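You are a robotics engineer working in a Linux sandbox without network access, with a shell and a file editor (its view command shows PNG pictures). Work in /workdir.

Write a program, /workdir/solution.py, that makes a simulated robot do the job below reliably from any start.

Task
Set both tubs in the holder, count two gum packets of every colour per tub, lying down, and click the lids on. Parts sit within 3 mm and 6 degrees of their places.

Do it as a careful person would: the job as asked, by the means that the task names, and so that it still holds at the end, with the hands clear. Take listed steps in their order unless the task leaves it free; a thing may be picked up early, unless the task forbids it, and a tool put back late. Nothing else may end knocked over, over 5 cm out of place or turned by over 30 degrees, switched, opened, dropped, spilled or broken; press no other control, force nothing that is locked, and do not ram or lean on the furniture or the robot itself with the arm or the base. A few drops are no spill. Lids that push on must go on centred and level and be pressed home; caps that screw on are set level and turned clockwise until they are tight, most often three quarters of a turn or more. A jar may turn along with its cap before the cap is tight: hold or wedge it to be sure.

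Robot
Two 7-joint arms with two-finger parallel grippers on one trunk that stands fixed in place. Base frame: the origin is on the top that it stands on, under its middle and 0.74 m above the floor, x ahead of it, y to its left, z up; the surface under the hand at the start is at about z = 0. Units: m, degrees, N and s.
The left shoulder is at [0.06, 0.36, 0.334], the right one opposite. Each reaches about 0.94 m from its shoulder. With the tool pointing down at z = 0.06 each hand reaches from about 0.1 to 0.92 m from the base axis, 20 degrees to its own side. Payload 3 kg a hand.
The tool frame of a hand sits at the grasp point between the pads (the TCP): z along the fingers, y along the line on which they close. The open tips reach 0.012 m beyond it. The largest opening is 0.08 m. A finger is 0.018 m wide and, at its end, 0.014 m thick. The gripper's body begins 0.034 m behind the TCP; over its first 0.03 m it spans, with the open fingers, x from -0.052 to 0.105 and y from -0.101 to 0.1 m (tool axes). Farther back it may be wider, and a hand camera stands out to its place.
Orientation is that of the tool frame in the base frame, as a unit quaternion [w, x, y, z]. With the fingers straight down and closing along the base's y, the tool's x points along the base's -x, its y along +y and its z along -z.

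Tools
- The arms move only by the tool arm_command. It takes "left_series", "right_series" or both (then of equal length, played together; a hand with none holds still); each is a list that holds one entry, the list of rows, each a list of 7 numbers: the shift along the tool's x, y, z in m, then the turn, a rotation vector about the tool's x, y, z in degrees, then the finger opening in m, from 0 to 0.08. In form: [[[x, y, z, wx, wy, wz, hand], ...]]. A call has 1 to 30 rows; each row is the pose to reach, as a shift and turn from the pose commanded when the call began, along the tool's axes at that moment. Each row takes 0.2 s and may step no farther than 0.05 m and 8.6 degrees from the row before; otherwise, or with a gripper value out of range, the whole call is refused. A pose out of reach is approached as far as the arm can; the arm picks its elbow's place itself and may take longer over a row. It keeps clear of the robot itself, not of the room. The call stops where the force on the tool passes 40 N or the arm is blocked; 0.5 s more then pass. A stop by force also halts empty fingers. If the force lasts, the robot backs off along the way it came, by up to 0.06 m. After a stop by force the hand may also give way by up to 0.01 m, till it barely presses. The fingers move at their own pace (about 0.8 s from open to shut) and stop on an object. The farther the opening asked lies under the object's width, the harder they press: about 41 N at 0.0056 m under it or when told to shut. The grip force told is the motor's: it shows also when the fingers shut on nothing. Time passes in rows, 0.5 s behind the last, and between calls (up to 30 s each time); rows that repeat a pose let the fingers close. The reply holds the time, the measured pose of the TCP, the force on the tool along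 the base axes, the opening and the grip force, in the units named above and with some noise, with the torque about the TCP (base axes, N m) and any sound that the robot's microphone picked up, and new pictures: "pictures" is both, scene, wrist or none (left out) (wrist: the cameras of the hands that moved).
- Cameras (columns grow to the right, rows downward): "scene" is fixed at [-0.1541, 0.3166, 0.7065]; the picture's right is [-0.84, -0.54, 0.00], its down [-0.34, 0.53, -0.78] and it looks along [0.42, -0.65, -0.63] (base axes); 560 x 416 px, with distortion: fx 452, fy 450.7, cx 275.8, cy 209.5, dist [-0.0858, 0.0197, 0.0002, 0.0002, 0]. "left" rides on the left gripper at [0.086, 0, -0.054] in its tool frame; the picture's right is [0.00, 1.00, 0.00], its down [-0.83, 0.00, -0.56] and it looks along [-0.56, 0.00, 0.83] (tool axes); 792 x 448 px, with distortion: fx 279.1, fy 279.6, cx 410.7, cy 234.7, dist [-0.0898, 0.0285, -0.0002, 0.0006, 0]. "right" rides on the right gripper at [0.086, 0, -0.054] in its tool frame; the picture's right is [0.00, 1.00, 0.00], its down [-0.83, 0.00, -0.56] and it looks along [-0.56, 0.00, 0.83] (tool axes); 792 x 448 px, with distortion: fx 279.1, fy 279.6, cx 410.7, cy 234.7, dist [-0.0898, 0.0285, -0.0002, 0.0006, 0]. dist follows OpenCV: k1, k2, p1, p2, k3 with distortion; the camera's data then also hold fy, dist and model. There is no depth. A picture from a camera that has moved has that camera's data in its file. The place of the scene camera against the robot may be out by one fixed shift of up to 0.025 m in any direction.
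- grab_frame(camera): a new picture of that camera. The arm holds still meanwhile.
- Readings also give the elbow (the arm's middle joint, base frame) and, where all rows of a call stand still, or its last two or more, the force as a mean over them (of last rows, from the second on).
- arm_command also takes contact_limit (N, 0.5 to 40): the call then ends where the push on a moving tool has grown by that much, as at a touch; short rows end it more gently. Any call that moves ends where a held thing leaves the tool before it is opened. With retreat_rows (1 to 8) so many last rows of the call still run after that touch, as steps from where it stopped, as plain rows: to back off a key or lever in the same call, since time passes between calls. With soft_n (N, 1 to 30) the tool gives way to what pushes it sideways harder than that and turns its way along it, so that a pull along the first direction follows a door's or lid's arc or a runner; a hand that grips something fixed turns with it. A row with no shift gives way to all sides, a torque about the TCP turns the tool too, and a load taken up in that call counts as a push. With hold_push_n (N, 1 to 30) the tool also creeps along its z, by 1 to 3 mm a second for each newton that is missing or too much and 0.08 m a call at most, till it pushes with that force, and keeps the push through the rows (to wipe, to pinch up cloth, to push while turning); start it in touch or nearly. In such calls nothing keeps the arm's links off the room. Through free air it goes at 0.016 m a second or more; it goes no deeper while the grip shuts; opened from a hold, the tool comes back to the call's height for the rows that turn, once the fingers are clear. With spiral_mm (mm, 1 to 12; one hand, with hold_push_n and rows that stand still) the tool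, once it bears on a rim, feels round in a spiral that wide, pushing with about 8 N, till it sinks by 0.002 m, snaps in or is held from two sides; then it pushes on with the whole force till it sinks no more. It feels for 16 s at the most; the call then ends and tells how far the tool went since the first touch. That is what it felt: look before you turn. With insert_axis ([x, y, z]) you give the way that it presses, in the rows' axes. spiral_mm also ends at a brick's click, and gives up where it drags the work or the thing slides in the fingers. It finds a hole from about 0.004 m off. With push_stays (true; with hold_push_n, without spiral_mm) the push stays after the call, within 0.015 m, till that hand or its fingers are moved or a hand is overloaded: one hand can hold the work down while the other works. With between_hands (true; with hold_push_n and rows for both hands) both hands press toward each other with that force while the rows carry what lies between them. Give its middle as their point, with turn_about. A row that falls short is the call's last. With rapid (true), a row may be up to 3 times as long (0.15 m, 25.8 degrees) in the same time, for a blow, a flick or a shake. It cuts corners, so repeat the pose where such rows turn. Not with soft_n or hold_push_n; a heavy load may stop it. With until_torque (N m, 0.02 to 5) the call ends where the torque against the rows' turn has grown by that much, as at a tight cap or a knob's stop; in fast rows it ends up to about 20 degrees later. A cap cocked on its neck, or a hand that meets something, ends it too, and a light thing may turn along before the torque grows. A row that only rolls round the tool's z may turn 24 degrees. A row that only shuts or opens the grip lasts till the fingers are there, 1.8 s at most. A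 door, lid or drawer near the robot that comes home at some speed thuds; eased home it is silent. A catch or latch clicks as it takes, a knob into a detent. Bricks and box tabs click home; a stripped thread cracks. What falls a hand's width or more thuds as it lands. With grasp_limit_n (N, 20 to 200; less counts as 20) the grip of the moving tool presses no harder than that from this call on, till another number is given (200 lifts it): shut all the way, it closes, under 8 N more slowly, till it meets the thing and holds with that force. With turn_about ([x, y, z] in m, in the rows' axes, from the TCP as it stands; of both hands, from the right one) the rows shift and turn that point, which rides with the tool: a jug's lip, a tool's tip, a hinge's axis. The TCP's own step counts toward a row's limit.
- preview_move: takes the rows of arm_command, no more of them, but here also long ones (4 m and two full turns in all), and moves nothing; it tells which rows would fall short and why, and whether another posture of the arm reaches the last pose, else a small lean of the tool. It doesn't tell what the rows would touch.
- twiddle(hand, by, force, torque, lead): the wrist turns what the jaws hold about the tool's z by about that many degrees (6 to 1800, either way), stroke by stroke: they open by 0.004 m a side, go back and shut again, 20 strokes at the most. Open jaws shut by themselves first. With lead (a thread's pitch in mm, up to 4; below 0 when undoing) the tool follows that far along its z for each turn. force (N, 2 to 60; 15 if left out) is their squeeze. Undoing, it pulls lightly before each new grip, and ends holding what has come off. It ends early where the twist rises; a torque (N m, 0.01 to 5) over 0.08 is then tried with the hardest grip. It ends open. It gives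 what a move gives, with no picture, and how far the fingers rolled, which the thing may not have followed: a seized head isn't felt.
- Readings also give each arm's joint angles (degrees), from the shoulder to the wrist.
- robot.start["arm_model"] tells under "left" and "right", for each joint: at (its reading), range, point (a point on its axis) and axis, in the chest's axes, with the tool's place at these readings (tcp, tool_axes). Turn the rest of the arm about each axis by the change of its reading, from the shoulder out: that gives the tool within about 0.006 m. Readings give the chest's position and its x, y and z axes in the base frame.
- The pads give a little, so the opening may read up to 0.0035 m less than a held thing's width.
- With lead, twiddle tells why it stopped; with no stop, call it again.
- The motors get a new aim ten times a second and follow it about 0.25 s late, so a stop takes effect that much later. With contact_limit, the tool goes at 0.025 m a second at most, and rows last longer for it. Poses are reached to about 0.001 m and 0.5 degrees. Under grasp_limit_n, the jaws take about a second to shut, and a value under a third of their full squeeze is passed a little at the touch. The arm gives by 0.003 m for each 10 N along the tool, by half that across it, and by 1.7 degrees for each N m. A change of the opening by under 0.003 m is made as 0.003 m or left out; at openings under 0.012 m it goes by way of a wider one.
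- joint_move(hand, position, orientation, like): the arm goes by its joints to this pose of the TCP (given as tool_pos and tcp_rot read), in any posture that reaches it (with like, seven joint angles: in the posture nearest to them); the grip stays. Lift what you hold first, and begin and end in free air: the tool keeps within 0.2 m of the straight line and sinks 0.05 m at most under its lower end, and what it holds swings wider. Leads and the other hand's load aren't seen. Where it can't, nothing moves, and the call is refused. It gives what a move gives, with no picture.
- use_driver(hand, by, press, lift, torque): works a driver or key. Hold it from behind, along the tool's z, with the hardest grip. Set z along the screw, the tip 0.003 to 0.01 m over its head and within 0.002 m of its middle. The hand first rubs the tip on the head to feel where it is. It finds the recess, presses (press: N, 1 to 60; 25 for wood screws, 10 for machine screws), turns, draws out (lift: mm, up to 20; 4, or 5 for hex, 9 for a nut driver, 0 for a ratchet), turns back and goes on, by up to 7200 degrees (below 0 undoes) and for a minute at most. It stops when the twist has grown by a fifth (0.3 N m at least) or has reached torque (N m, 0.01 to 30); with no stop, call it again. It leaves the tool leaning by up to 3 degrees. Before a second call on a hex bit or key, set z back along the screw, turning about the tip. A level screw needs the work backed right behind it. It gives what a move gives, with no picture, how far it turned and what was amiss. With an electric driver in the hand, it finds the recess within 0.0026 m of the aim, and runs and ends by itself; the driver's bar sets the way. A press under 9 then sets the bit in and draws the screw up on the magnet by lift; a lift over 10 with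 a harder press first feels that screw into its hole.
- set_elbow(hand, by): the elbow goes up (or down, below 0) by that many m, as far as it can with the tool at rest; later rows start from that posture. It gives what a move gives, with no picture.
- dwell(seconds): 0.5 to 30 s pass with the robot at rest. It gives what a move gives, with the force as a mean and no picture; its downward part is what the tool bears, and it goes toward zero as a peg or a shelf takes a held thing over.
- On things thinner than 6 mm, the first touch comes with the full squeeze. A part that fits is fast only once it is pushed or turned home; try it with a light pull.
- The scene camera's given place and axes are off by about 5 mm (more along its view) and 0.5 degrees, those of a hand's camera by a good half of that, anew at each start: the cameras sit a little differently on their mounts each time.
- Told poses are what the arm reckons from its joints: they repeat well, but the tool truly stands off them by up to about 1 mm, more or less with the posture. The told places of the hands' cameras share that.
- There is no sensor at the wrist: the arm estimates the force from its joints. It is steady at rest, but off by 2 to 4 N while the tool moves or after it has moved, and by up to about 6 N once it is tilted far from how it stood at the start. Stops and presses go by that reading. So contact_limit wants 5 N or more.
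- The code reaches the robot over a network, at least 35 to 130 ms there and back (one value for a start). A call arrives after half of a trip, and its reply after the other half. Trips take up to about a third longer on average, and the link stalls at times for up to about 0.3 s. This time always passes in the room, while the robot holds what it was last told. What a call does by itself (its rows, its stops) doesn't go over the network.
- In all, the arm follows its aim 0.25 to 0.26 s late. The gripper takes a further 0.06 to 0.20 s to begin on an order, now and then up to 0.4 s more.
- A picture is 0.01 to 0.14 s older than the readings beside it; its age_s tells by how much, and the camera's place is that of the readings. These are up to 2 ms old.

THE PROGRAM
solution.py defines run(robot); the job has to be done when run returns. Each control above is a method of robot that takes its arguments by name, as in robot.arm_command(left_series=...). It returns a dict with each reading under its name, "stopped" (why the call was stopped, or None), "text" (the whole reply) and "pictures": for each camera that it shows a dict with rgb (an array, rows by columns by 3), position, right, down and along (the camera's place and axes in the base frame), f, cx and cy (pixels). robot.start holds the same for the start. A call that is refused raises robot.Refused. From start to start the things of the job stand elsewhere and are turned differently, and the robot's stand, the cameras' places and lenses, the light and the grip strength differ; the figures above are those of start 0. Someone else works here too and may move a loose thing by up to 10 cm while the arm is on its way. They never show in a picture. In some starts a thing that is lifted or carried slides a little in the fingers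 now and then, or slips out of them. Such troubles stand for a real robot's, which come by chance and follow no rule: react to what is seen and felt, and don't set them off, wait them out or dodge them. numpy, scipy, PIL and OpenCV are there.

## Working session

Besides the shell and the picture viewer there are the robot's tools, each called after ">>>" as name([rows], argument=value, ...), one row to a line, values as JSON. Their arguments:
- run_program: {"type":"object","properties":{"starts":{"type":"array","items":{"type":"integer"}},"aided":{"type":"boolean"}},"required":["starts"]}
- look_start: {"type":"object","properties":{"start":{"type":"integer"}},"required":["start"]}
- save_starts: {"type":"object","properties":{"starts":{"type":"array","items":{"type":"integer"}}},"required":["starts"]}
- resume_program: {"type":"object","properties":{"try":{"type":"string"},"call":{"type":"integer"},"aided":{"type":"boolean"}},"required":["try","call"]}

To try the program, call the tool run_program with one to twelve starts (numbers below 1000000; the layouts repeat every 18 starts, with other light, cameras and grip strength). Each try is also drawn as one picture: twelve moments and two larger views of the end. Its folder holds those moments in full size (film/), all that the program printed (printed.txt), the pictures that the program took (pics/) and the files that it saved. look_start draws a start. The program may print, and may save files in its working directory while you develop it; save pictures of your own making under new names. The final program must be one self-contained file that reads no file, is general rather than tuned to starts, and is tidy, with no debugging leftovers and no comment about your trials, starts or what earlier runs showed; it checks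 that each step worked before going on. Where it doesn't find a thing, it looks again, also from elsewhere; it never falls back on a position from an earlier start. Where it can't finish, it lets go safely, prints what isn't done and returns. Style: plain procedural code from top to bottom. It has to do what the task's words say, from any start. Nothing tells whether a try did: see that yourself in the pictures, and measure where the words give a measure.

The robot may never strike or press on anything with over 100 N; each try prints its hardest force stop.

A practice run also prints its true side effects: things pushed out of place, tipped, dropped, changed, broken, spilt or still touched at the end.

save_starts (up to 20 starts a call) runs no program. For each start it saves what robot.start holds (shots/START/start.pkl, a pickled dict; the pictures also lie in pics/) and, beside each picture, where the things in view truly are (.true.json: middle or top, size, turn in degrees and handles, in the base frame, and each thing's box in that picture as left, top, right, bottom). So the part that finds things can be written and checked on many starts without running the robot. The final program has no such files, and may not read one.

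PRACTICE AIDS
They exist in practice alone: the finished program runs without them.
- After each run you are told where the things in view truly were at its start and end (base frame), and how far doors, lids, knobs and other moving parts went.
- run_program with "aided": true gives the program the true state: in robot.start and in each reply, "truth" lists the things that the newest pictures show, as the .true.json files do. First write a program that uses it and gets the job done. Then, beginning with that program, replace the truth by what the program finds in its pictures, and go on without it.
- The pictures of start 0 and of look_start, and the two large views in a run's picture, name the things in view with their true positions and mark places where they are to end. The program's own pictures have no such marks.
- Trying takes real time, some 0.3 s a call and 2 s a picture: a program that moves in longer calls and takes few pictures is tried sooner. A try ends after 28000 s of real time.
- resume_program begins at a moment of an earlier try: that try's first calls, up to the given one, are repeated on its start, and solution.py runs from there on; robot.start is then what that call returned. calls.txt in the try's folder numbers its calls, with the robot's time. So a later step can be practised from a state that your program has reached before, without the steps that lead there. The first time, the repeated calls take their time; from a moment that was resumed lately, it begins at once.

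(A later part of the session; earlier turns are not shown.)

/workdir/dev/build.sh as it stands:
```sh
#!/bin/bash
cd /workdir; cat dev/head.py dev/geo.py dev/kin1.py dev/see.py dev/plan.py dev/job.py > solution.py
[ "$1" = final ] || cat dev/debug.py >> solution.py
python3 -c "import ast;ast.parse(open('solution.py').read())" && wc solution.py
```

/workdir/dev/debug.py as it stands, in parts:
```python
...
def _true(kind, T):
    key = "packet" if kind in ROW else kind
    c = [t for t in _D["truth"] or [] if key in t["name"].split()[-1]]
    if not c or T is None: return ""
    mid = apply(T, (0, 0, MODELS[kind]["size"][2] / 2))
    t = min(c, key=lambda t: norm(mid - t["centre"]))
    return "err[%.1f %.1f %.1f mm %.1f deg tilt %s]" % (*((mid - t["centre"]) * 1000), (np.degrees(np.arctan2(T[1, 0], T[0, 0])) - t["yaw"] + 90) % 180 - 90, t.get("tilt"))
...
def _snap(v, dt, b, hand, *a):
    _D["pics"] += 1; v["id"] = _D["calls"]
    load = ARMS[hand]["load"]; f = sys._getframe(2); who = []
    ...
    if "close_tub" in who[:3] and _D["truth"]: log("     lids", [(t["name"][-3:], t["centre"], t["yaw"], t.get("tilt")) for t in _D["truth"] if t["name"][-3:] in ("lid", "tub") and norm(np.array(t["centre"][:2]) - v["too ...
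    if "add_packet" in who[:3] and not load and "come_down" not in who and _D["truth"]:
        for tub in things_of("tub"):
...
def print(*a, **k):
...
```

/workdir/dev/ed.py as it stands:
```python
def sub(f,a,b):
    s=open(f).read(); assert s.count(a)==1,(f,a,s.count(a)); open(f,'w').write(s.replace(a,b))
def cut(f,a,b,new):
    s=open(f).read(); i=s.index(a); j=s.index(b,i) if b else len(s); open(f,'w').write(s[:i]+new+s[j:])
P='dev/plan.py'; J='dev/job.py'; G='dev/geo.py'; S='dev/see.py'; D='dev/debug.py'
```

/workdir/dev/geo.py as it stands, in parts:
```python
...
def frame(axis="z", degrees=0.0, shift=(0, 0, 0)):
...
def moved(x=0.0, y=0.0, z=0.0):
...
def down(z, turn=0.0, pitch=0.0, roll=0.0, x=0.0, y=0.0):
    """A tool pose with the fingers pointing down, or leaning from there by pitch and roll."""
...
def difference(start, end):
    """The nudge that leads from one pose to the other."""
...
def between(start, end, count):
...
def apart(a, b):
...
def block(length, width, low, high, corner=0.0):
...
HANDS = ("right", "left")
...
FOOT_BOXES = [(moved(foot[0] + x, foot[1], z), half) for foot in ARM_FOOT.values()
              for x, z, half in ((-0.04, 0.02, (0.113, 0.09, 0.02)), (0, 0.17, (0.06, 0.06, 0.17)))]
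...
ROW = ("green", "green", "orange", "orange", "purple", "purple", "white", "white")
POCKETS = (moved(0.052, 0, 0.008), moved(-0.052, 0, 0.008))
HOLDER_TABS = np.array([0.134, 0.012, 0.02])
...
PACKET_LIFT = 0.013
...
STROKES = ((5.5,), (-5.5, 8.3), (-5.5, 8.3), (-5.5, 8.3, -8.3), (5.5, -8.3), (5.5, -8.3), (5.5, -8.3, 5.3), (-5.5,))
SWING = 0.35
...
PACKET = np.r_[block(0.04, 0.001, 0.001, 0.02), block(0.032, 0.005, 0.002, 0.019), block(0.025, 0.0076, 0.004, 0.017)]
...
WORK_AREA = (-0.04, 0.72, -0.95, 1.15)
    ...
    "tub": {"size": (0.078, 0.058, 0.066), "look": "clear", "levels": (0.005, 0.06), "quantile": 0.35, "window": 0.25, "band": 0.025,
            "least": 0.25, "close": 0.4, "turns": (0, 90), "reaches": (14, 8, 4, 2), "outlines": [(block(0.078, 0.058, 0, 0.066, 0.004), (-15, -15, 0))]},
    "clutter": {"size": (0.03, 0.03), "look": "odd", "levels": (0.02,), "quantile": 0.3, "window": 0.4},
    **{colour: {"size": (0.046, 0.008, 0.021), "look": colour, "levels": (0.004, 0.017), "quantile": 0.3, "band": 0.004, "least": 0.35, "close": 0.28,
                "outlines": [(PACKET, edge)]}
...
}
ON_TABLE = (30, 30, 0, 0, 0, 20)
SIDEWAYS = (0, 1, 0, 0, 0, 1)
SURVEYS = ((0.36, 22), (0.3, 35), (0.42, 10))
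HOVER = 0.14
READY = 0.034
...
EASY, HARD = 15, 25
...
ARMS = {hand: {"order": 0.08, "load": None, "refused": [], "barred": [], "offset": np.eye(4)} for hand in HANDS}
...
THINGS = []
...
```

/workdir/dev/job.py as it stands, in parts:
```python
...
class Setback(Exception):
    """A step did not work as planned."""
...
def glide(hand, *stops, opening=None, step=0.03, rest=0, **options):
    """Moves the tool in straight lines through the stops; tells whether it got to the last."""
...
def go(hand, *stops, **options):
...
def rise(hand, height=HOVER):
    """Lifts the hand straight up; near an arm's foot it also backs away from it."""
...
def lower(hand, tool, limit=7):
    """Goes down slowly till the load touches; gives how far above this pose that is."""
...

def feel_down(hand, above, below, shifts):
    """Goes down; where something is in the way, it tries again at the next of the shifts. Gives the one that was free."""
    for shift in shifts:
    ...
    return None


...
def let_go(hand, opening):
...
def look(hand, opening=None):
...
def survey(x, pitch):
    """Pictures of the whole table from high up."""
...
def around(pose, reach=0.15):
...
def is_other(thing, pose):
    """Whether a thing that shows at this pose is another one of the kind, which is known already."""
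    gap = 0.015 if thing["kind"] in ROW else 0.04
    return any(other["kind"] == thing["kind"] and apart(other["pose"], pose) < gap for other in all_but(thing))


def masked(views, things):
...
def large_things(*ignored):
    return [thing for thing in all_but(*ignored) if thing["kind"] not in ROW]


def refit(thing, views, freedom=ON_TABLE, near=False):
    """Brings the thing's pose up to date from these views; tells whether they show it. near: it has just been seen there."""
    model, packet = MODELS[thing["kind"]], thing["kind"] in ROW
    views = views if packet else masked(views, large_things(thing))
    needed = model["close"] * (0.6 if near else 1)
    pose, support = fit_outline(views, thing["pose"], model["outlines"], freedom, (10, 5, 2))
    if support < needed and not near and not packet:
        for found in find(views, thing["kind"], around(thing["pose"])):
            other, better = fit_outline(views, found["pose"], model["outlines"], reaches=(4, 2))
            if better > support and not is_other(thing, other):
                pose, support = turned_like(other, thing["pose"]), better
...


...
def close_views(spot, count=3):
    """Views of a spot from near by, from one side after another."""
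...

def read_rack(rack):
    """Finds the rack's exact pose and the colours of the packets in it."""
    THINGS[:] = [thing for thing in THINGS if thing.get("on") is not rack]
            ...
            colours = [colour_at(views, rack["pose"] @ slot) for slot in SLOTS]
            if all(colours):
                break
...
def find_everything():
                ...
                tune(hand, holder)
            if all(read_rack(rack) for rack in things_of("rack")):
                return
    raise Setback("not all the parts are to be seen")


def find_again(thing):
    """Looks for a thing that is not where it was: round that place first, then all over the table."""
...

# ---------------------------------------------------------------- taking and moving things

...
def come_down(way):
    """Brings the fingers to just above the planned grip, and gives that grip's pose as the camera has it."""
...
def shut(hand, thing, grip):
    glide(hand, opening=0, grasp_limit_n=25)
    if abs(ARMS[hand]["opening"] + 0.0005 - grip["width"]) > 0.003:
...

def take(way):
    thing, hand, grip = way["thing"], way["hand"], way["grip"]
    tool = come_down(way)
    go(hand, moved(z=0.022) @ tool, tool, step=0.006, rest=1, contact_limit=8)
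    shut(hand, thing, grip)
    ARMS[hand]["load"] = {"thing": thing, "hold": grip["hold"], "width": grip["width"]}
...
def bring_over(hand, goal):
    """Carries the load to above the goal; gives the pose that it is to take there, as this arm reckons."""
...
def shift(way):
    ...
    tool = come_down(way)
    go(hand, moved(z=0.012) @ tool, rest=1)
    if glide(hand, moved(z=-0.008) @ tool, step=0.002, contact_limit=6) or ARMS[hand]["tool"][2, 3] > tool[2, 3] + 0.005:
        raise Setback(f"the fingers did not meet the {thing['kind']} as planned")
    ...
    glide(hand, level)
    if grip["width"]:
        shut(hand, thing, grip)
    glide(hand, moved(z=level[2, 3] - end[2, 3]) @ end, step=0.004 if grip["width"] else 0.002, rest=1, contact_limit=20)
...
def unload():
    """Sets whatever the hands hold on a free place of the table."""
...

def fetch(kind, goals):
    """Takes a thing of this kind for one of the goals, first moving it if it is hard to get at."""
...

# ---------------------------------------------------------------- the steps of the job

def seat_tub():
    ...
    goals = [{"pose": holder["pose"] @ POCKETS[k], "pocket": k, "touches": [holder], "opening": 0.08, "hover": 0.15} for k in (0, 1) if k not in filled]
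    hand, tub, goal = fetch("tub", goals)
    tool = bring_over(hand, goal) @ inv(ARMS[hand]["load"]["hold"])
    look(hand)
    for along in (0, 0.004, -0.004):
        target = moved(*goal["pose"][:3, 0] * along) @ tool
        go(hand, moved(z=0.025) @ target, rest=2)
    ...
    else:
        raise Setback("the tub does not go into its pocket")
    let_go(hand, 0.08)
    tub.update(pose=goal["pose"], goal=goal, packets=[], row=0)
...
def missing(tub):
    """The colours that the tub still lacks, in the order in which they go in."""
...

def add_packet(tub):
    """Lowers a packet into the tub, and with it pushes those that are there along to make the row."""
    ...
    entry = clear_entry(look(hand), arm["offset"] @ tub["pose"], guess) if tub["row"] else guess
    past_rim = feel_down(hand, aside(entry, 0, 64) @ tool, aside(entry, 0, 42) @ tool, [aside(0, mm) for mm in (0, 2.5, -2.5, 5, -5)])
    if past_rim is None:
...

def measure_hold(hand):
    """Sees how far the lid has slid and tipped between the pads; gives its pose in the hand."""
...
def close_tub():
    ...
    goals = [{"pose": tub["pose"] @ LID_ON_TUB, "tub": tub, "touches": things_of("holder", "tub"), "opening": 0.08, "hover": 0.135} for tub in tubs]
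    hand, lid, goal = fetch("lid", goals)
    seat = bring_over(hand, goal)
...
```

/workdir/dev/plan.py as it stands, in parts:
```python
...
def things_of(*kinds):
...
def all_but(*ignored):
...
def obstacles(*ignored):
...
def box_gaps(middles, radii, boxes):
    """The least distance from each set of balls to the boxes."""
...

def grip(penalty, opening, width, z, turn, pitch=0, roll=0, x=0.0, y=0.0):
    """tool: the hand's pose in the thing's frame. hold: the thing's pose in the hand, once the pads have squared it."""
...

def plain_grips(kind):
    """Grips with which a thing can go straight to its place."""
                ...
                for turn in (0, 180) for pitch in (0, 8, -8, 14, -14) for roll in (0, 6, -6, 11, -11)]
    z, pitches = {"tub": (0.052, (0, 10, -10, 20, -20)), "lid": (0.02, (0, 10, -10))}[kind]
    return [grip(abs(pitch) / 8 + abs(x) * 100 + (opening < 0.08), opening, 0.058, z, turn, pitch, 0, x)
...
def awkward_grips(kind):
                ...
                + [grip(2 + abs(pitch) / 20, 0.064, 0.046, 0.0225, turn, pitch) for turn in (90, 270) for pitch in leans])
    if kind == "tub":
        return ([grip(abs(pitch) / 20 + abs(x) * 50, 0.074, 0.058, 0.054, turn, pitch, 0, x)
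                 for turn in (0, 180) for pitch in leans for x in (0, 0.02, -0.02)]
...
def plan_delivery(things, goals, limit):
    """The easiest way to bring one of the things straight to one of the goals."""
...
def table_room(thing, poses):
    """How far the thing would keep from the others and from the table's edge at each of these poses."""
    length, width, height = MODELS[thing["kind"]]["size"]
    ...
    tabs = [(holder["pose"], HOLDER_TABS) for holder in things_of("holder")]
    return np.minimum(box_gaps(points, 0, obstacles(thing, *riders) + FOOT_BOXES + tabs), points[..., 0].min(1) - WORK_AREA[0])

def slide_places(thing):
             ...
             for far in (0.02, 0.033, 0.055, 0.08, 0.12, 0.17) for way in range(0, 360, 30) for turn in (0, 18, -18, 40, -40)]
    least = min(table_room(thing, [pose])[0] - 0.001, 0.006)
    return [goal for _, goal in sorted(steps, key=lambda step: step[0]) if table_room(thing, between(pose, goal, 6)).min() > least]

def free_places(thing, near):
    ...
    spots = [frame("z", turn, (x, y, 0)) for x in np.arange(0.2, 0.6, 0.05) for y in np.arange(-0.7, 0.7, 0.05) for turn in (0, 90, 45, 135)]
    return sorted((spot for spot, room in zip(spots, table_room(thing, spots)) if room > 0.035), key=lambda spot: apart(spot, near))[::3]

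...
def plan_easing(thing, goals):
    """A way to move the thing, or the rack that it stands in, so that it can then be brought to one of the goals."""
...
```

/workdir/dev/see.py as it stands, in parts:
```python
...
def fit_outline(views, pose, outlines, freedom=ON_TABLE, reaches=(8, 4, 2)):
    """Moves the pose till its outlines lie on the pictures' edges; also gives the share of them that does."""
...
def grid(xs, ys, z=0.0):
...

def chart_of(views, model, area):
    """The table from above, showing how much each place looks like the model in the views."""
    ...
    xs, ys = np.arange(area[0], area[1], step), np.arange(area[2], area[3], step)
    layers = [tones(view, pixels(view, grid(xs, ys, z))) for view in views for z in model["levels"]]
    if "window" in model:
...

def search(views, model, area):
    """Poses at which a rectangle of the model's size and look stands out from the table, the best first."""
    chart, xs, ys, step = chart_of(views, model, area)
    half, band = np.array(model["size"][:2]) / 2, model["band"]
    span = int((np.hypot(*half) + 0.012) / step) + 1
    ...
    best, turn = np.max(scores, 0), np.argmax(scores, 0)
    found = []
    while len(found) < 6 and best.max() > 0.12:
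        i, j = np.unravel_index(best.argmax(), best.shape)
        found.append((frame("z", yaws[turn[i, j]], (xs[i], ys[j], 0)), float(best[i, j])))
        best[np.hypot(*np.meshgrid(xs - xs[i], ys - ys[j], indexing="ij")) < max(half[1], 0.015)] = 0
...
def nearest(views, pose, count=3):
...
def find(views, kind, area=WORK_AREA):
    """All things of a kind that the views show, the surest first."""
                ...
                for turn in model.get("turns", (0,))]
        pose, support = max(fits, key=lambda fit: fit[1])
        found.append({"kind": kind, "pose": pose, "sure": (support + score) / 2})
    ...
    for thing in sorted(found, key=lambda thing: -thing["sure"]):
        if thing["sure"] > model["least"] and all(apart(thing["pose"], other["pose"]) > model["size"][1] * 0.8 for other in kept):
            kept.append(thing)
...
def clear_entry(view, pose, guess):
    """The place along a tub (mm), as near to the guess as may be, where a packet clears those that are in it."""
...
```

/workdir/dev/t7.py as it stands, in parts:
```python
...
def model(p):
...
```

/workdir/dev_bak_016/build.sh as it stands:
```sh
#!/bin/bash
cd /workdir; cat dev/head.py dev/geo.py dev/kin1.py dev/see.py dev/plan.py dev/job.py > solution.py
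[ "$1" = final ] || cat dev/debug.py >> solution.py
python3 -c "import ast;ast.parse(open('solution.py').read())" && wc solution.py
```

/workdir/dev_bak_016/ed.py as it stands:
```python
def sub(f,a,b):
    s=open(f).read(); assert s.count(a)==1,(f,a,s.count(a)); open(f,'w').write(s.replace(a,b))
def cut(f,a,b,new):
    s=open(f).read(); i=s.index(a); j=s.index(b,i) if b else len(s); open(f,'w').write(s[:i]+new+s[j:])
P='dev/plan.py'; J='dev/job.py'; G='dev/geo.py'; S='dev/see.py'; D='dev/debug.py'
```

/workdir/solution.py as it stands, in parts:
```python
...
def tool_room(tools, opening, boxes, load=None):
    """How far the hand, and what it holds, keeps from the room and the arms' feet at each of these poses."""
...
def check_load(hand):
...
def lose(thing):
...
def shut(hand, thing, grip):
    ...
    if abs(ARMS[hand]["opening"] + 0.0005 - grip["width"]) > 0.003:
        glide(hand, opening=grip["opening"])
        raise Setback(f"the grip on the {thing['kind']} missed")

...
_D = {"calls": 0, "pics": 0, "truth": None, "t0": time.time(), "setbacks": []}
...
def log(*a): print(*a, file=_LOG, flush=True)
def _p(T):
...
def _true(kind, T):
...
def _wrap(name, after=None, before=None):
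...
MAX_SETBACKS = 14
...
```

```bash
cd /workdir; cp -r dev dev_bak_018; python3 - <<'E'
exec(open('dev/ed.py').read())
# ---- geo
sub(G,'POCKETS = (moved','FLAT = tuple("flat " + colour for colour in ROW)\nPACKETS = ROW + FLAT\nPOCKETS = (moved')
cut(G,'    **{colour: {"size": (0.046, 0.008, 0.021)','ON_TABLE =','''    **{lie + colour: {"size": size, "look": colour, "levels": levels, "heights": (0, 0.01, 0.02, 0.03), "quantile": 0.3, "band": 0.004,
                      "least": 0.35, "close": 0.28, "outlines": [(shape, edge)]}
       for colour, edge in (("green", (-2, 0, 0)), ("orange", (0, 2, 0)), ("purple", (0, -2.5, 0)), ("white", (-4, -6, 0)))
       for lie, size, levels, shape in (("", (0.046, 0.008, 0.021), (0.004, 0.017), PACKET),
                                        ("flat ", (0.046, 0.021, 0.008), (0.004,), PACKET[:, [0, 2, 1]] + (0, -0.0105, 0.004)))},
}
''')
sub(G,'SIDEWAYS = (0, 1','ANY_HEIGHT = (30, 30, 10, 0, 0, 20)\nSIDEWAYS = (0, 1')
sub(G,'[(block(0.078, 0.058, 0, 0.066, 0.004), (-15','[(block(0.078, 0.058, 0.002, 0.066, 0.004), (-15')
sub(G,'HOVER = 0.14','# Shifts (mm, along and across) at which a tub is tried in its pocket.\nPOCKET_TRIES = sorted(((along, across) for along in (0, 2.5, -2.5, 5, -5) for across in (0, 1.5, -1.5)), key=lambda mm: np.hypot(mm[0], 3 * mm[1]))\nHOVER = 0.14')
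# ---- see
sub(S,'def chart_of(views, model, area):','def chart_of(views, model, area, height=0):')
sub(S,'grid(xs, ys, z))) for view in views for z in model["levels"]]','grid(xs, ys, height + z))) for view in views for z in model["levels"]]')
sub(S,'def search(views, model, area):','def search(views, model, area, height):')
sub(S,'chart, xs, ys, step = chart_of(views, model, area)\n','chart, xs, ys, step = chart_of(views, model, area, height)\n')
sub(S,'(xs[i], ys[j], 0)), float','(xs[i], ys[j], height)), float')
cut(S,'    found = []\n    for guess, score in search','        pose, support = max(fits','''    guesses = [guess for height in model.get("heights", (0,)) for guess in search(views, model, area, height)]
    found = []
    for guess, score in sorted(guesses, key=lambda guess: -guess[1])[:8]:
        fits = [fit_outline(nearest(views, guess), guess @ frame("z", turn), model["outlines"], ANY_HEIGHT if "heights" in model else ON_TABLE,
                            model.get("reaches", (8, 4, 2))) for turn in model.get("turns", (0,))]
''')
sub(S,'> model["size"][1] * 0.8 for','> max(model["size"][1] * 0.8, 0.015) for')
# ---- plan
cut(P,'def grip(penalty','def plain_grips','''def grip(penalty, opening, width, z, turn, pitch=0, roll=0, x=0.0, y=0.0, sink=0.0):
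    """tool: the hand's pose in the thing's frame. sink: how much lower the fingertips are to meet the ground.
    hold: the thing's pose in the hand, once the pads have squared it."""
    return {"penalty": penalty, "opening": opening, "width": width, "tool": down(z, turn, pitch, roll, x, y), "sink": sink,
            "hold": inv(down(z - sink, turn, pitch, 0, x, y)), "name": (opening, turn, pitch, roll, x, y)}


''')
sub(P,'''    z, pitches = {"tub"''','''    if kind in FLAT:
        return [grip(abs(pitch) / 3 + (opening < 0.04), opening, 0.021, 0.024, turn, pitch, sink=0.012)
                for turn in (0, 180) for pitch in (0, 8, -8) for opening in (0.042, 0.032)]
    z, pitches = {"tub"''')
sub(P,'''    if kind == "tub":
        return ([grip''','''    if kind in FLAT:
        return [grip(abs(pitch) / 10 + abs(x) * 50, width + 0.016, width, 0.024, turn + flip, pitch, 0, x, sink=0.012)
                for turn, width, x in ((0, 0.021, 0), (0, 0.021, 0.013), (0, 0.021, -0.013), (90, 0.046, 0)) for flip in (0, 180) for pitch in leans[:3]]
    if kind == "tub":
        return ([grip''')
sub(P,'''from the others and from the table's edge at each of these poses."""''','''from each of the others and from the table's edge, at each of these poses."""''')
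sub(P,'''    return np.minimum(box_gaps(points, 0, obstacles(thing, *riders) + FOOT_BOXES + tabs), points[..., 0].min(1) - WORK_AREA[0])''',
'''    gaps = [box_gaps(points, 0, [box]) for box in obstacles(thing, *riders) + FOOT_BOXES + tabs]
    return np.array(gaps + [points[..., 0].min(1) - WORK_AREA[0]]).T''')
sub(P,'least = min(table_room(thing, [pose])[0] - 0.001, 0.006)','least = np.minimum(table_room(thing, [pose]) - 0.001, 0.006)')
sub(P,'if table_room(thing, between(pose, goal, 6)).min() > least]','if (table_room(thing, between(pose, goal, 6)) > least).all()]')
sub(P,'table_room(thing, spots)) if room > 0.035)','table_room(thing, spots).min(1)) if room > 0.035)')
# ---- job
sub(J,'gap = 0.015 if thing["kind"] in ROW else 0.04','gap = 0.015 if thing["kind"] in PACKETS else 0.04')
sub(J,'if thing["kind"] not in ROW]','if thing["kind"] not in PACKETS]')
sub(J,'MODELS[thing["kind"]], thing["kind"] in ROW\n','MODELS[thing["kind"]], thing["kind"] in PACKETS\n')
sub(J,'if support < needed and not near and not packet:','if support < 0.7 and not near and not packet:')
sub(J,'if better > support and not is_other','if better > support + 0.1 and not is_other')
sub(J,'''def read_rack(rack):
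    """Finds the rack's exact pose and the colours of the packets in it."""''','''def read_rack(rack, least=1):
    """Finds the rack's exact pose and the colours of the packets in it, from at least so many views."""''')
sub(J,'            if all(colours):','            if all(colours) and len(views) >= least:')
sub(J,'''            if all(read_rack(rack) for rack in things_of("rack")):
                return''','''            if all(read_rack(rack) for rack in things_of("rack")):
                if any(len(things_of(colour)) != 4 for colour in ROW):
                    for rack in things_of("rack"):
                        read_rack(rack, 3)
                return''')
cut(J,'def find_again(thing):','# ---------------------------------------------------------------- taking','''def colour_of(packet):
    return packet["kind"].split()[-1]


def find_again(thing):
    """Looks for a thing that is not where it was, from near by and then from high up.
    A packet that left the hand near a tub and is nowhere outside lies in that tub."""
    near, packet = thing["near"], thing["kind"] in PACKETS
    kinds = (colour_of(thing), "flat " + colour_of(thing)) if packet else (thing["kind"],)
    thing.update(on=None, failed=[])
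    for way in (None,) + SURVEYS:
        views = survey(*way) if way else list(close_views(near, 6 if packet else 3))
        views = masked(views, [other for other in all_but(thing) if not packet or other["kind"] not in ("rack", "holder")])
        found = [found for kind in kinds for found in find(views, kind, around(near, 0.35 if way else 0.2))] if views else []
        for guess in sorted(found, key=lambda guess: -guess["sure"])[:3]:
            thing.update(guess)
            if not is_other(thing, guess["pose"]) and (read_rack if thing["kind"] == "rack" else confirm)(thing):
                return
            thing["pose"] = None
    THINGS[:] = [other for other in THINGS if other is not thing]
    tubs = [tub for tub in things_of("tub") if packet and "goal" in tub and near[2, 3] > 0.03 and apart(tub["pose"], near) < 0.1]
    if not tubs:
        raise Setback(f"a {thing['kind']} is lost")
    min(tubs, key=lambda tub: apart(tub["pose"], near))["packets"].append(colour_of(thing))


''')
sub(J,'glide(hand, opening=0, grasp_limit_n=25)','glide(hand, opening=0, rest=1)')
sub(J,'''def take(way):
    thing, hand, grip = way["thing"], way["hand"], way["grip"]
    tool = come_down(way)
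    go(hand, moved(z=0.022) @ tool, tool, step=0.006, rest=1, contact_limit=8)
''','''def touch_down(hand, tool, lift):
    """Lowers the hand till the fingertips touch, as they are to at this pose; then lifts it by so much."""
    go(hand, moved(z=0.012) @ tool, step=0.006, rest=1, contact_limit=8)
    if glide(hand, moved(z=-0.008) @ tool, step=0.002, contact_limit=6) or ARMS[hand]["tool"][2, 3] > tool[2, 3] + 0.005:
        raise Setback("the fingertips did not touch as planned")
    glide(hand, moved(z=lift) @ ARMS[hand]["aim"])


def take(way):
    thing, hand, grip = way["thing"], way["hand"], way["grip"]
    tool = come_down(way)
    if grip["sink"]:
        touch_down(hand, moved(z=-grip["sink"]) @ tool, 0.001)
    else:
        go(hand, moved(z=0.022) @ tool, tool, step=0.006, rest=1, contact_limit=8)
''')
cut(J,'''    go(hand, moved(z=0.012) @ tool, rest=1)
    if glide(hand, moved(z=-0.008)''','''    if grip["width"]:
        shut''','''    touch_down(hand, tool, 0.001 if grip["width"] else -0.0025)
    start, end, level = thing["pose"], way["to"] @ grip["tool"], ARMS[hand]["aim"]
''')
cut(J,'def fetch(kind, goals):','# ---------------------------------------------------------------- the steps','''def fetch(kinds, goals):
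    """Takes a thing of the first of these kinds that can be brought to one of the goals, first moving it if it is hard to get at."""
    for kind in dict.fromkeys(kinds):
        things = [thing for thing in things_of(kind) if "goal" not in thing]
        for _ in range(4):
            for thing in things:
                if thing.pop("unsure", False) and kind in PACKETS and not thing.get("on"):
                    refit(thing, list(close_views(thing["pose"], 4)))
            way = plan_delivery(things, goals, EASY)
            easing = None if way else next(filter(None, (plan_easing(thing, goals) for thing in things)), None)
            if not easing:
                break
            shift(easing)
        way = way or plan_delivery(things, goals, HARD)
        if way:
            take(way)
            return way["hand"], way["thing"], way["goal"]
    for thing in THINGS:
        thing["failed"] = []
    raise Setback(f"no {kinds[0]} can be reached")


def keep_trying(step, *details):
    """Does a step. After a setback the hands come clear and get free, what has strayed is found, and the step starts anew."""
    for attempt in range(7):
        try:
            for hand in HANDS if attempt else ():
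                rise(hand, HOVER + 0.01)
            unload()
            for thing in [thing for thing in THINGS if thing["pose"] is None]:
                find_again(thing)
            step(*details)
            return True
        except Setback as setback:
            print("Setback:", setback)
    return False


''')
sub(J,'fetch("tub", goals)','fetch(["tub"], goals)')
sub(J,'fetch("lid", goals)','fetch(["lid"], goals)')
cut(J,'''    for along in (0, 0.004, -0.004):
        target = moved(*goal''','''    else:
        raise Setback("the tub does not go''','''    for along, across in POCKET_TRIES:
        target = moved(*goal["pose"][:3, :2] @ (along, across) / 1000) @ tool
        go(hand, moved(z=0.021) @ target, rest=2)
        if lower(hand, target) < 0.004:
            break
        go(hand, moved(z=0.01) @ ARMS[hand]["aim"])
''')
cut(J,'def add_packet(tub):','def measure_hold','''def join_row(hand, tub, tool):
    """Lowers a packet into the tub on its long edge, and with it pushes those that are there along to make the row."""
    def aside(along=0.0, across=0.0, up=0.0):
        """A shift in mm. The hand leans as it goes along, which keeps the fingers off the rim."""
        return middle @ frame("y", -SWING * along, np.array([along, across, up]) / 1000) @ inv(middle)

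    arm, middle = ARMS[hand], ARMS[hand]["offset"] @ tub["pose"] @ moved(z=PACKET_LIFT)
    tool = aside(up=10 * norm(tool[:2, 2])) @ tool
    guess, *strokes = STROKES[tub["row"]]
    entry = clear_entry(look(hand), arm["offset"] @ tub["pose"], guess) if tub["row"] else guess
    past_rim = feel_down(hand, aside(entry, 0, 64) @ tool, aside(entry, 0, 42) @ tool, [aside(0, mm) for mm in (0, 2.5, -2.5, 5, -5)])
    glide(hand, past_rim @ aside(entry, 0, 20) @ tool, step=0.005, rest=1, contact_limit=8)
    tool = moved(*(arm["aim"] - arm["tool"])[:2, 3]) @ past_rim @ tool
    entries = [aside(mm) for mm in entry + np.array([0, 1.5, -1.5, 3, -3, 5, -5, 8, -8]) if abs(mm) < 9]
    if find_gap(hand, moved(z=max(arm["aim"][2, 3] - tool[2, 3], 0.018)) @ tool, tool, entries) is not None:
        for stroke in strokes:
            glide(hand, aside(stroke) @ tool, step=0.003, contact_limit=12)
        side = np.clip(difference(middle, arm["aim"] @ inv(tool) @ middle)[0], -5.3, 5.3)
        glide(hand, aside(side) @ tool, aside(side, 0, 2) @ tool, step=0.003, rest=1, contact_limit=12)
        tub["row"] += 1


def lay_on_top(hand, tub, tool):
    """Lowers a packet that is held flat onto those that are in the tub."""
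    shifts = [moved(*tub["pose"][:3, 1] * mm / 1000) for mm in (0, 3, -3, 6, -6, 9, -9)]
    past_rim = feel_down(hand, moved(z=0.064) @ tool, moved(z=0.042) @ tool, shifts)
    glide(hand, past_rim @ moved(z=0.025) @ tool, step=0.003, rest=1, contact_limit=8)


def add_packet(tub):
    """Brings the tub the next packet that it lacks. Those that have fallen flat go in last."""
    if not missing(tub):
        return
    goal = {"pose": tub["pose"] @ frame("z", 90, (0, 0, PACKET_LIFT)), "touches": things_of("holder", "tub"), "opening": 0.012, "hover": 0.125}
    hand, packet, goal = fetch(missing(tub) + ["flat " + colour for colour in missing(tub)], [goal])
    arm, load = ARMS[hand], ARMS[hand]["load"]
    tool = bring_over(hand, goal) @ inv(load["hold"])
    (lay_on_top if packet["kind"] in FLAT else join_row)(hand, tub, tool)
    let_go(hand, load["width"] + 0.004)
    THINGS[:] = [thing for thing in THINGS if thing is not packet]
    tub["packets"].append(colour_of(packet))
    go(hand, moved(z=0.012) @ arm["aim"], moved(z=0.125 - tool[2, 3]) @ tool, step=0.02)
    look(hand, 0.028)


''')
sub(J,'def feel_down(hand, above, below, shifts):\n    """Goes down; where something is in the way, it tries again at the next of the shifts. Gives the one that was free."""','def feel_down(hand, above, below, shifts):\n    """Goes down; where something is in the way, it tries again at the next of the shifts. Gives the one that was free, or None."""')
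s=open(J).read()
s=s.replace('past_rim = feel_down(','past_rim = pass_rim(').replace('find_gap(','feel_down(')
s=s.replace('def join_row(','''def pass_rim(hand, above, below, shifts):
    shift = feel_down(hand, above, below, shifts)
    if shift is None:
        raise Setback("the packet does not go into the tub")
    return shift


def join_row(''')
open(J,'w').write(s)
sub(D,'key = "packet" if kind in ROW else kind','key = "packet" if kind in PACKETS else kind')
sub(D,'if "add_packet" in who[:3] and not load','if "add_packet" in who[:3] and not load and "find_again" not in who')
E
dev/build.sh; grep -n "in ROW" dev/job.py dev/plan.py dev/see.py
```

```text
 1660 10664 83678 solution.py
dev/job.py:269:                if any(len(things_of(colour)) != 4 for colour in ROW):
dev/job.py:314:    if not refit(thing, views, SIDEWAYS if thing["kind"] in ROW else ON_TABLE, near):
dev/plan.py:203:    if kind in ROW:
dev/plan.py:217:    if kind in ROW:
dev/see.py:296:    shares = {colour: likeness(seen, colour).sum() / max(len(seen), 6) for colour in ROW}
```

```bash
cd /workdir; python3 - <<'E'
exec(open('dev/ed.py').read())
sub(J,'''        glide(hand, opening=grip["opening"])
        raise Setback(f"the grip on the {thing['kind']} missed")''','''        glide(hand, opening=grip["opening"])
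        lose(thing)''')
sub(J,'    thing.update(on=None, failed=[])\n    for way in (None,)','    thing["on"] = None\n    for way in (None,)')
sub(J,'glide(hand, opening=0, rest=1)','glide(hand, opening=0)')
open('dev/drop.py','w').write('''
# test harness: lets packets fall on the way
_bring = bring_over; _D["n"] = 0; MAX_SETBACKS = 30
def bring_over(hand, goal):
    arm = ARMS[hand]
    if arm["load"]["thing"]["kind"] in ROW and goal["touches"]:
        _D["n"] += 1
        if _D["n"] in (2, 7, 12, 17):
            rng = np.random.default_rng(int(abs(arm["tool"][1, 3]) * 1e6))
            share = rng.choice([0, rng.uniform(0, 0.4), rng.uniform(0.3, 0.8), rng.uniform(0.7, 1)])
            if share > 0.7:
                _bring(hand, goal); to = moved(*rng.normal(size=2) * 0.02, 0.01) @ arm["aim"]
            else: to = moved(*(goal["pose"] - arm["aim"])[:2, 3] * share, 0.01) @ arm["aim"]
            if tool_room(between(arm["aim"], to, 6), 0.03, obstacles()).min() > 0.02: glide(hand, to)
            load, arm["load"] = arm["load"], None
            log("== DROP", load["thing"]["kind"], "%.2f" % share, _p(arm["tool"]))
            glide(hand, opening=0.02); glide(hand, opening=0); arm["load"] = load
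            check_load(hand)
    return _bring(hand, goal)
_wrap("find_again", lambda r, dt, b, t: log("== found", t["kind"], _p(t["pose"]), t.get("sure"), _true(t["kind"], t["pose"]), [x.get("packets") for x in things_of("tub")], "%.0fs" % dt))
''')
E
dev/build.sh; cat dev/drop.py >> solution.py; cd dev; OMP_NUM_THREADS=1 timeout 550 python3 t4.py 0 5 2>&1 | tail -12 | cut -c1-250
```

```text
 1660 10658 83611 solution.py
Traceback (most recent call last):
  File "/workdir/dev/t4.py", line 18, in <module>
    H=setup(i); K=things_of; print(i,flush=True); T0=time.time()
  File "<string>", line 3, in setup
FileNotFoundError: [Errno 2] No such file or directory: 'v/w0.pkl'
```

```bash
cd /workdir; (OMP_NUM_THREADS=1 timeout 550 python3 dev/t4.py 0 5 16 > /tmp/a.txt 2>&1 &  OMP_NUM_THREADS=1 timeout 550 python3 dev/t4.py 6 13 15 > /tmp/b.txt 2>&1; wait); cut -c1-200 /tmp/a.txt /tmp/b.txt
```

```text
0
    ok green (0.2039 -0.6370  23.4) r 9.4 (0.028, 0, 14, -6, 0.0, 0.0) 0 0.4s
    ok green (0.2571 -0.5638  23.4) r 9.0 (0.028, 0, 14, -6, 0.0, 0.0) 0 1.2s
    ok green (0.1856 -0.5948  23.4) r 12.6 (0.028, 0, 14, -11, 0.0, 0.0) 0 1.4s
    ok green (0.2389 -0.5216  23.4) r 13.4 (0.028, 0, 14, -11, 0.0, 0.0) 0 1.5s
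    ease rack (0.2305 -0.6004 113.4) -> (0.2470 -0.6290 131.4) 33 mm r 1.0 (0.06, 0, 0, 0, 0.046, 0.039) 0 48.4s
    ok green (0.1721 -0.6030  41.4) r 11.8 (0.028, 0, -14, 0, 0.0, 0.0) 0 0.9s
    ease lid (0.5702 -0.0391  38.8) -> (0.5988 -0.0226  38.8) 33 mm r 0.1 (0.02, 260, 0, 0, 0, 0.0) 0 1.7s
    62s
5
    ease rack (0.2329 -0.2906  80.3) -> (0.2659 -0.2906  80.3) 33 mm l 0.9 (0.06, 180, 0, 0, 0, -0.039) 0 2.4s
    ease lid (0.1412 0.0540  93.7) -> (0.1698 0.0705  93.7) 33 mm l 2.4 (0.02, 60, 15, 0, 0, 0.0) 0 2.0s
    10s
16
    ok green (0.1025 0.1133 176.9) r 8.3 (0.028, 180, -14, 0, 0.0, 0.0) 0 0.6s
    ease rack (0.1451 0.1801  86.9) -> (0.1551 0.1628  86.9) 20 mm r 1.0 (0.06, 180, 0, 0, 0, 0.039) 0 4.6s
    ok green (0.1174 0.1879 176.9) r 11.7 (0.028, 0, 14, -11, 0.0, 0.0) 0 0.2s
    ease rack (0.1551 0.1628  86.9) -> (0.1386 0.1342 126.9) 33 mm r 0.7 (0.06, 180, 0, 0, 0, 0.039) 0 5.0s
    ok green (0.0660 0.1659  36.9) r 10.0 (0.028, 180, -8, 0, 0.0, 0.0) 0 1.1s
    18s
6
    ease rack (0.2050 -0.1631  65.1) -> (0.2215 -0.1346  65.1) 33 mm l 0.6 (0.06, 180, 0, 0, 0, 0.039) 0 2.6s
    ok green (0.2157 -0.6454  36.8) r 8.3 (0.028, 0, -14, 0, 0.0, 0.0) 0 0.4s
    ok green (0.2507 -0.5619  36.8) r 10.4 (0.028, 0, 14, -6, 0.0, 0.0) 0 1.3s
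    ok green (0.1882 -0.6086  36.8) r 11.4 (0.028, 180, 14, 0, 0.0, 0.0) 0.8 1.1s
    ok green (0.2231 -0.5250  36.8) r 14.3 (0.028, 0, 14, -11, 0.0, 0.0) 0 1.3s
    ease rack (0.2332 -0.6036 126.8) -> (0.2662 -0.6036 144.8) 33 mm r 1.1 (0.06, 180, 0, 0, 0.046, 0.039) 0 32.0s
    ok green (0.1873 -0.5957  54.8) r 11.4 (0.028, 0, -14, 0, 0.0, 0.0) 0.8 0.8s
    ok lid (0.5643 -0.6663  14.2) r 9.1 (0.08, 0, 10, 0, 0, 0.0) 0 0.4s
    45s
13
    ok green (0.2085 -0.4129 160.2) l 10.8 (0.028, 0, -8, -11, 0.0, 0.0) 0.8 0.8s
    ok green (0.2819 -0.4393 160.2) l 8.5 (0.028, 180, 0, 11, 0.0, 0.0) 0 1.3s
    ease rack (0.2219 -0.4910  70.2) -> (0.2384 -0.4625  52.2) 33 mm r 7.3 (0.06, 180, 28, 0, -0.084, -0.039) 0 19.0s
    ok green (0.2216 -0.4204 142.2) l 10.0 (0.028, 0, 0, -11, 0.0, 0.0) 0.8 0.7s
    ok green (0.2833 -0.4682 142.2) r 9.9 (0.028, 0, -14, 0, 0.0, 0.0) 0 1.3s
    ease rack (0.2384 -0.4625  52.2) -> (0.2784 -0.5317  52.2) 80 mm r 5.7 (0.06, 0, 28, 0, 0.046, -0.039) 0.8 47.3s
    ok green (0.2334 -0.5260 142.2) r 9.9 (0.028, 0, -14, 0, 0.0, 0.0) 0 1.1s
    ok green (0.2053 -0.5624 142.2) r 9.0 (0.028, 0, -14, 0, 0.0, 0.0) 0 1.4s
    ease lid (0.5292 -0.0196   4.1) -> (0.5127 0.0089 166.1) 33 mm r 1.6 (0.02, 300, 0, 0, -0.015, 0.0) 0 2.7s
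    80s
15
    ease rack (0.1761 0.1929 102.9) -> (0.1761 0.1599 102.9) 33 mm r 1.2 (0.06, 180, 0, 0, 0, -0.039) 0 3.6s
    ease rack (0.1761 0.1599 102.9) -> (0.1596 0.1313 120.9) 33 mm r 0.6 (0.06, 180, 0, 0, 0, 0.039) 0 5.8s
    ok green (0.0906 0.1704  30.9) r 8.7 (0.028, 180, 8, 6, 0.0, 0.0) 0 0.6s
    ok green (0.2155 -0.3640 148.5) l 8.3 (0.028, 0, -14, -6, 0.0, 0.0) 0.8 0.2s
    ease rack (0.2608 -0.3647  58.5) -> (0.2938 -0.3647  58.5) 33 mm l 1.0 (0.06, 180, 0, 0, 0, -0.039) 0 2.2s
    19s
```

```bash
cd /workdir; (OMP_NUM_THREADS=1 nohup python3 dev/t4.py 1 2 3 4 7 8 9 10 11 12 14 17 > /tmp/c.txt 2>&1 &) ; tail -5 solution.py | cut -c1-100
```

```text
            log("== DROP", load["thing"]["kind"], "%.2f" % share, _p(arm["tool"]))
            glide(hand, opening=0.02); glide(hand, opening=0); arm["load"] = load
            check_load(hand)
    return _bring(hand, goal)
_wrap("find_again", lambda r, dt, b, t: log("== found", t["kind"], _p(t["pose"]), t.get("sure"), _tr
```

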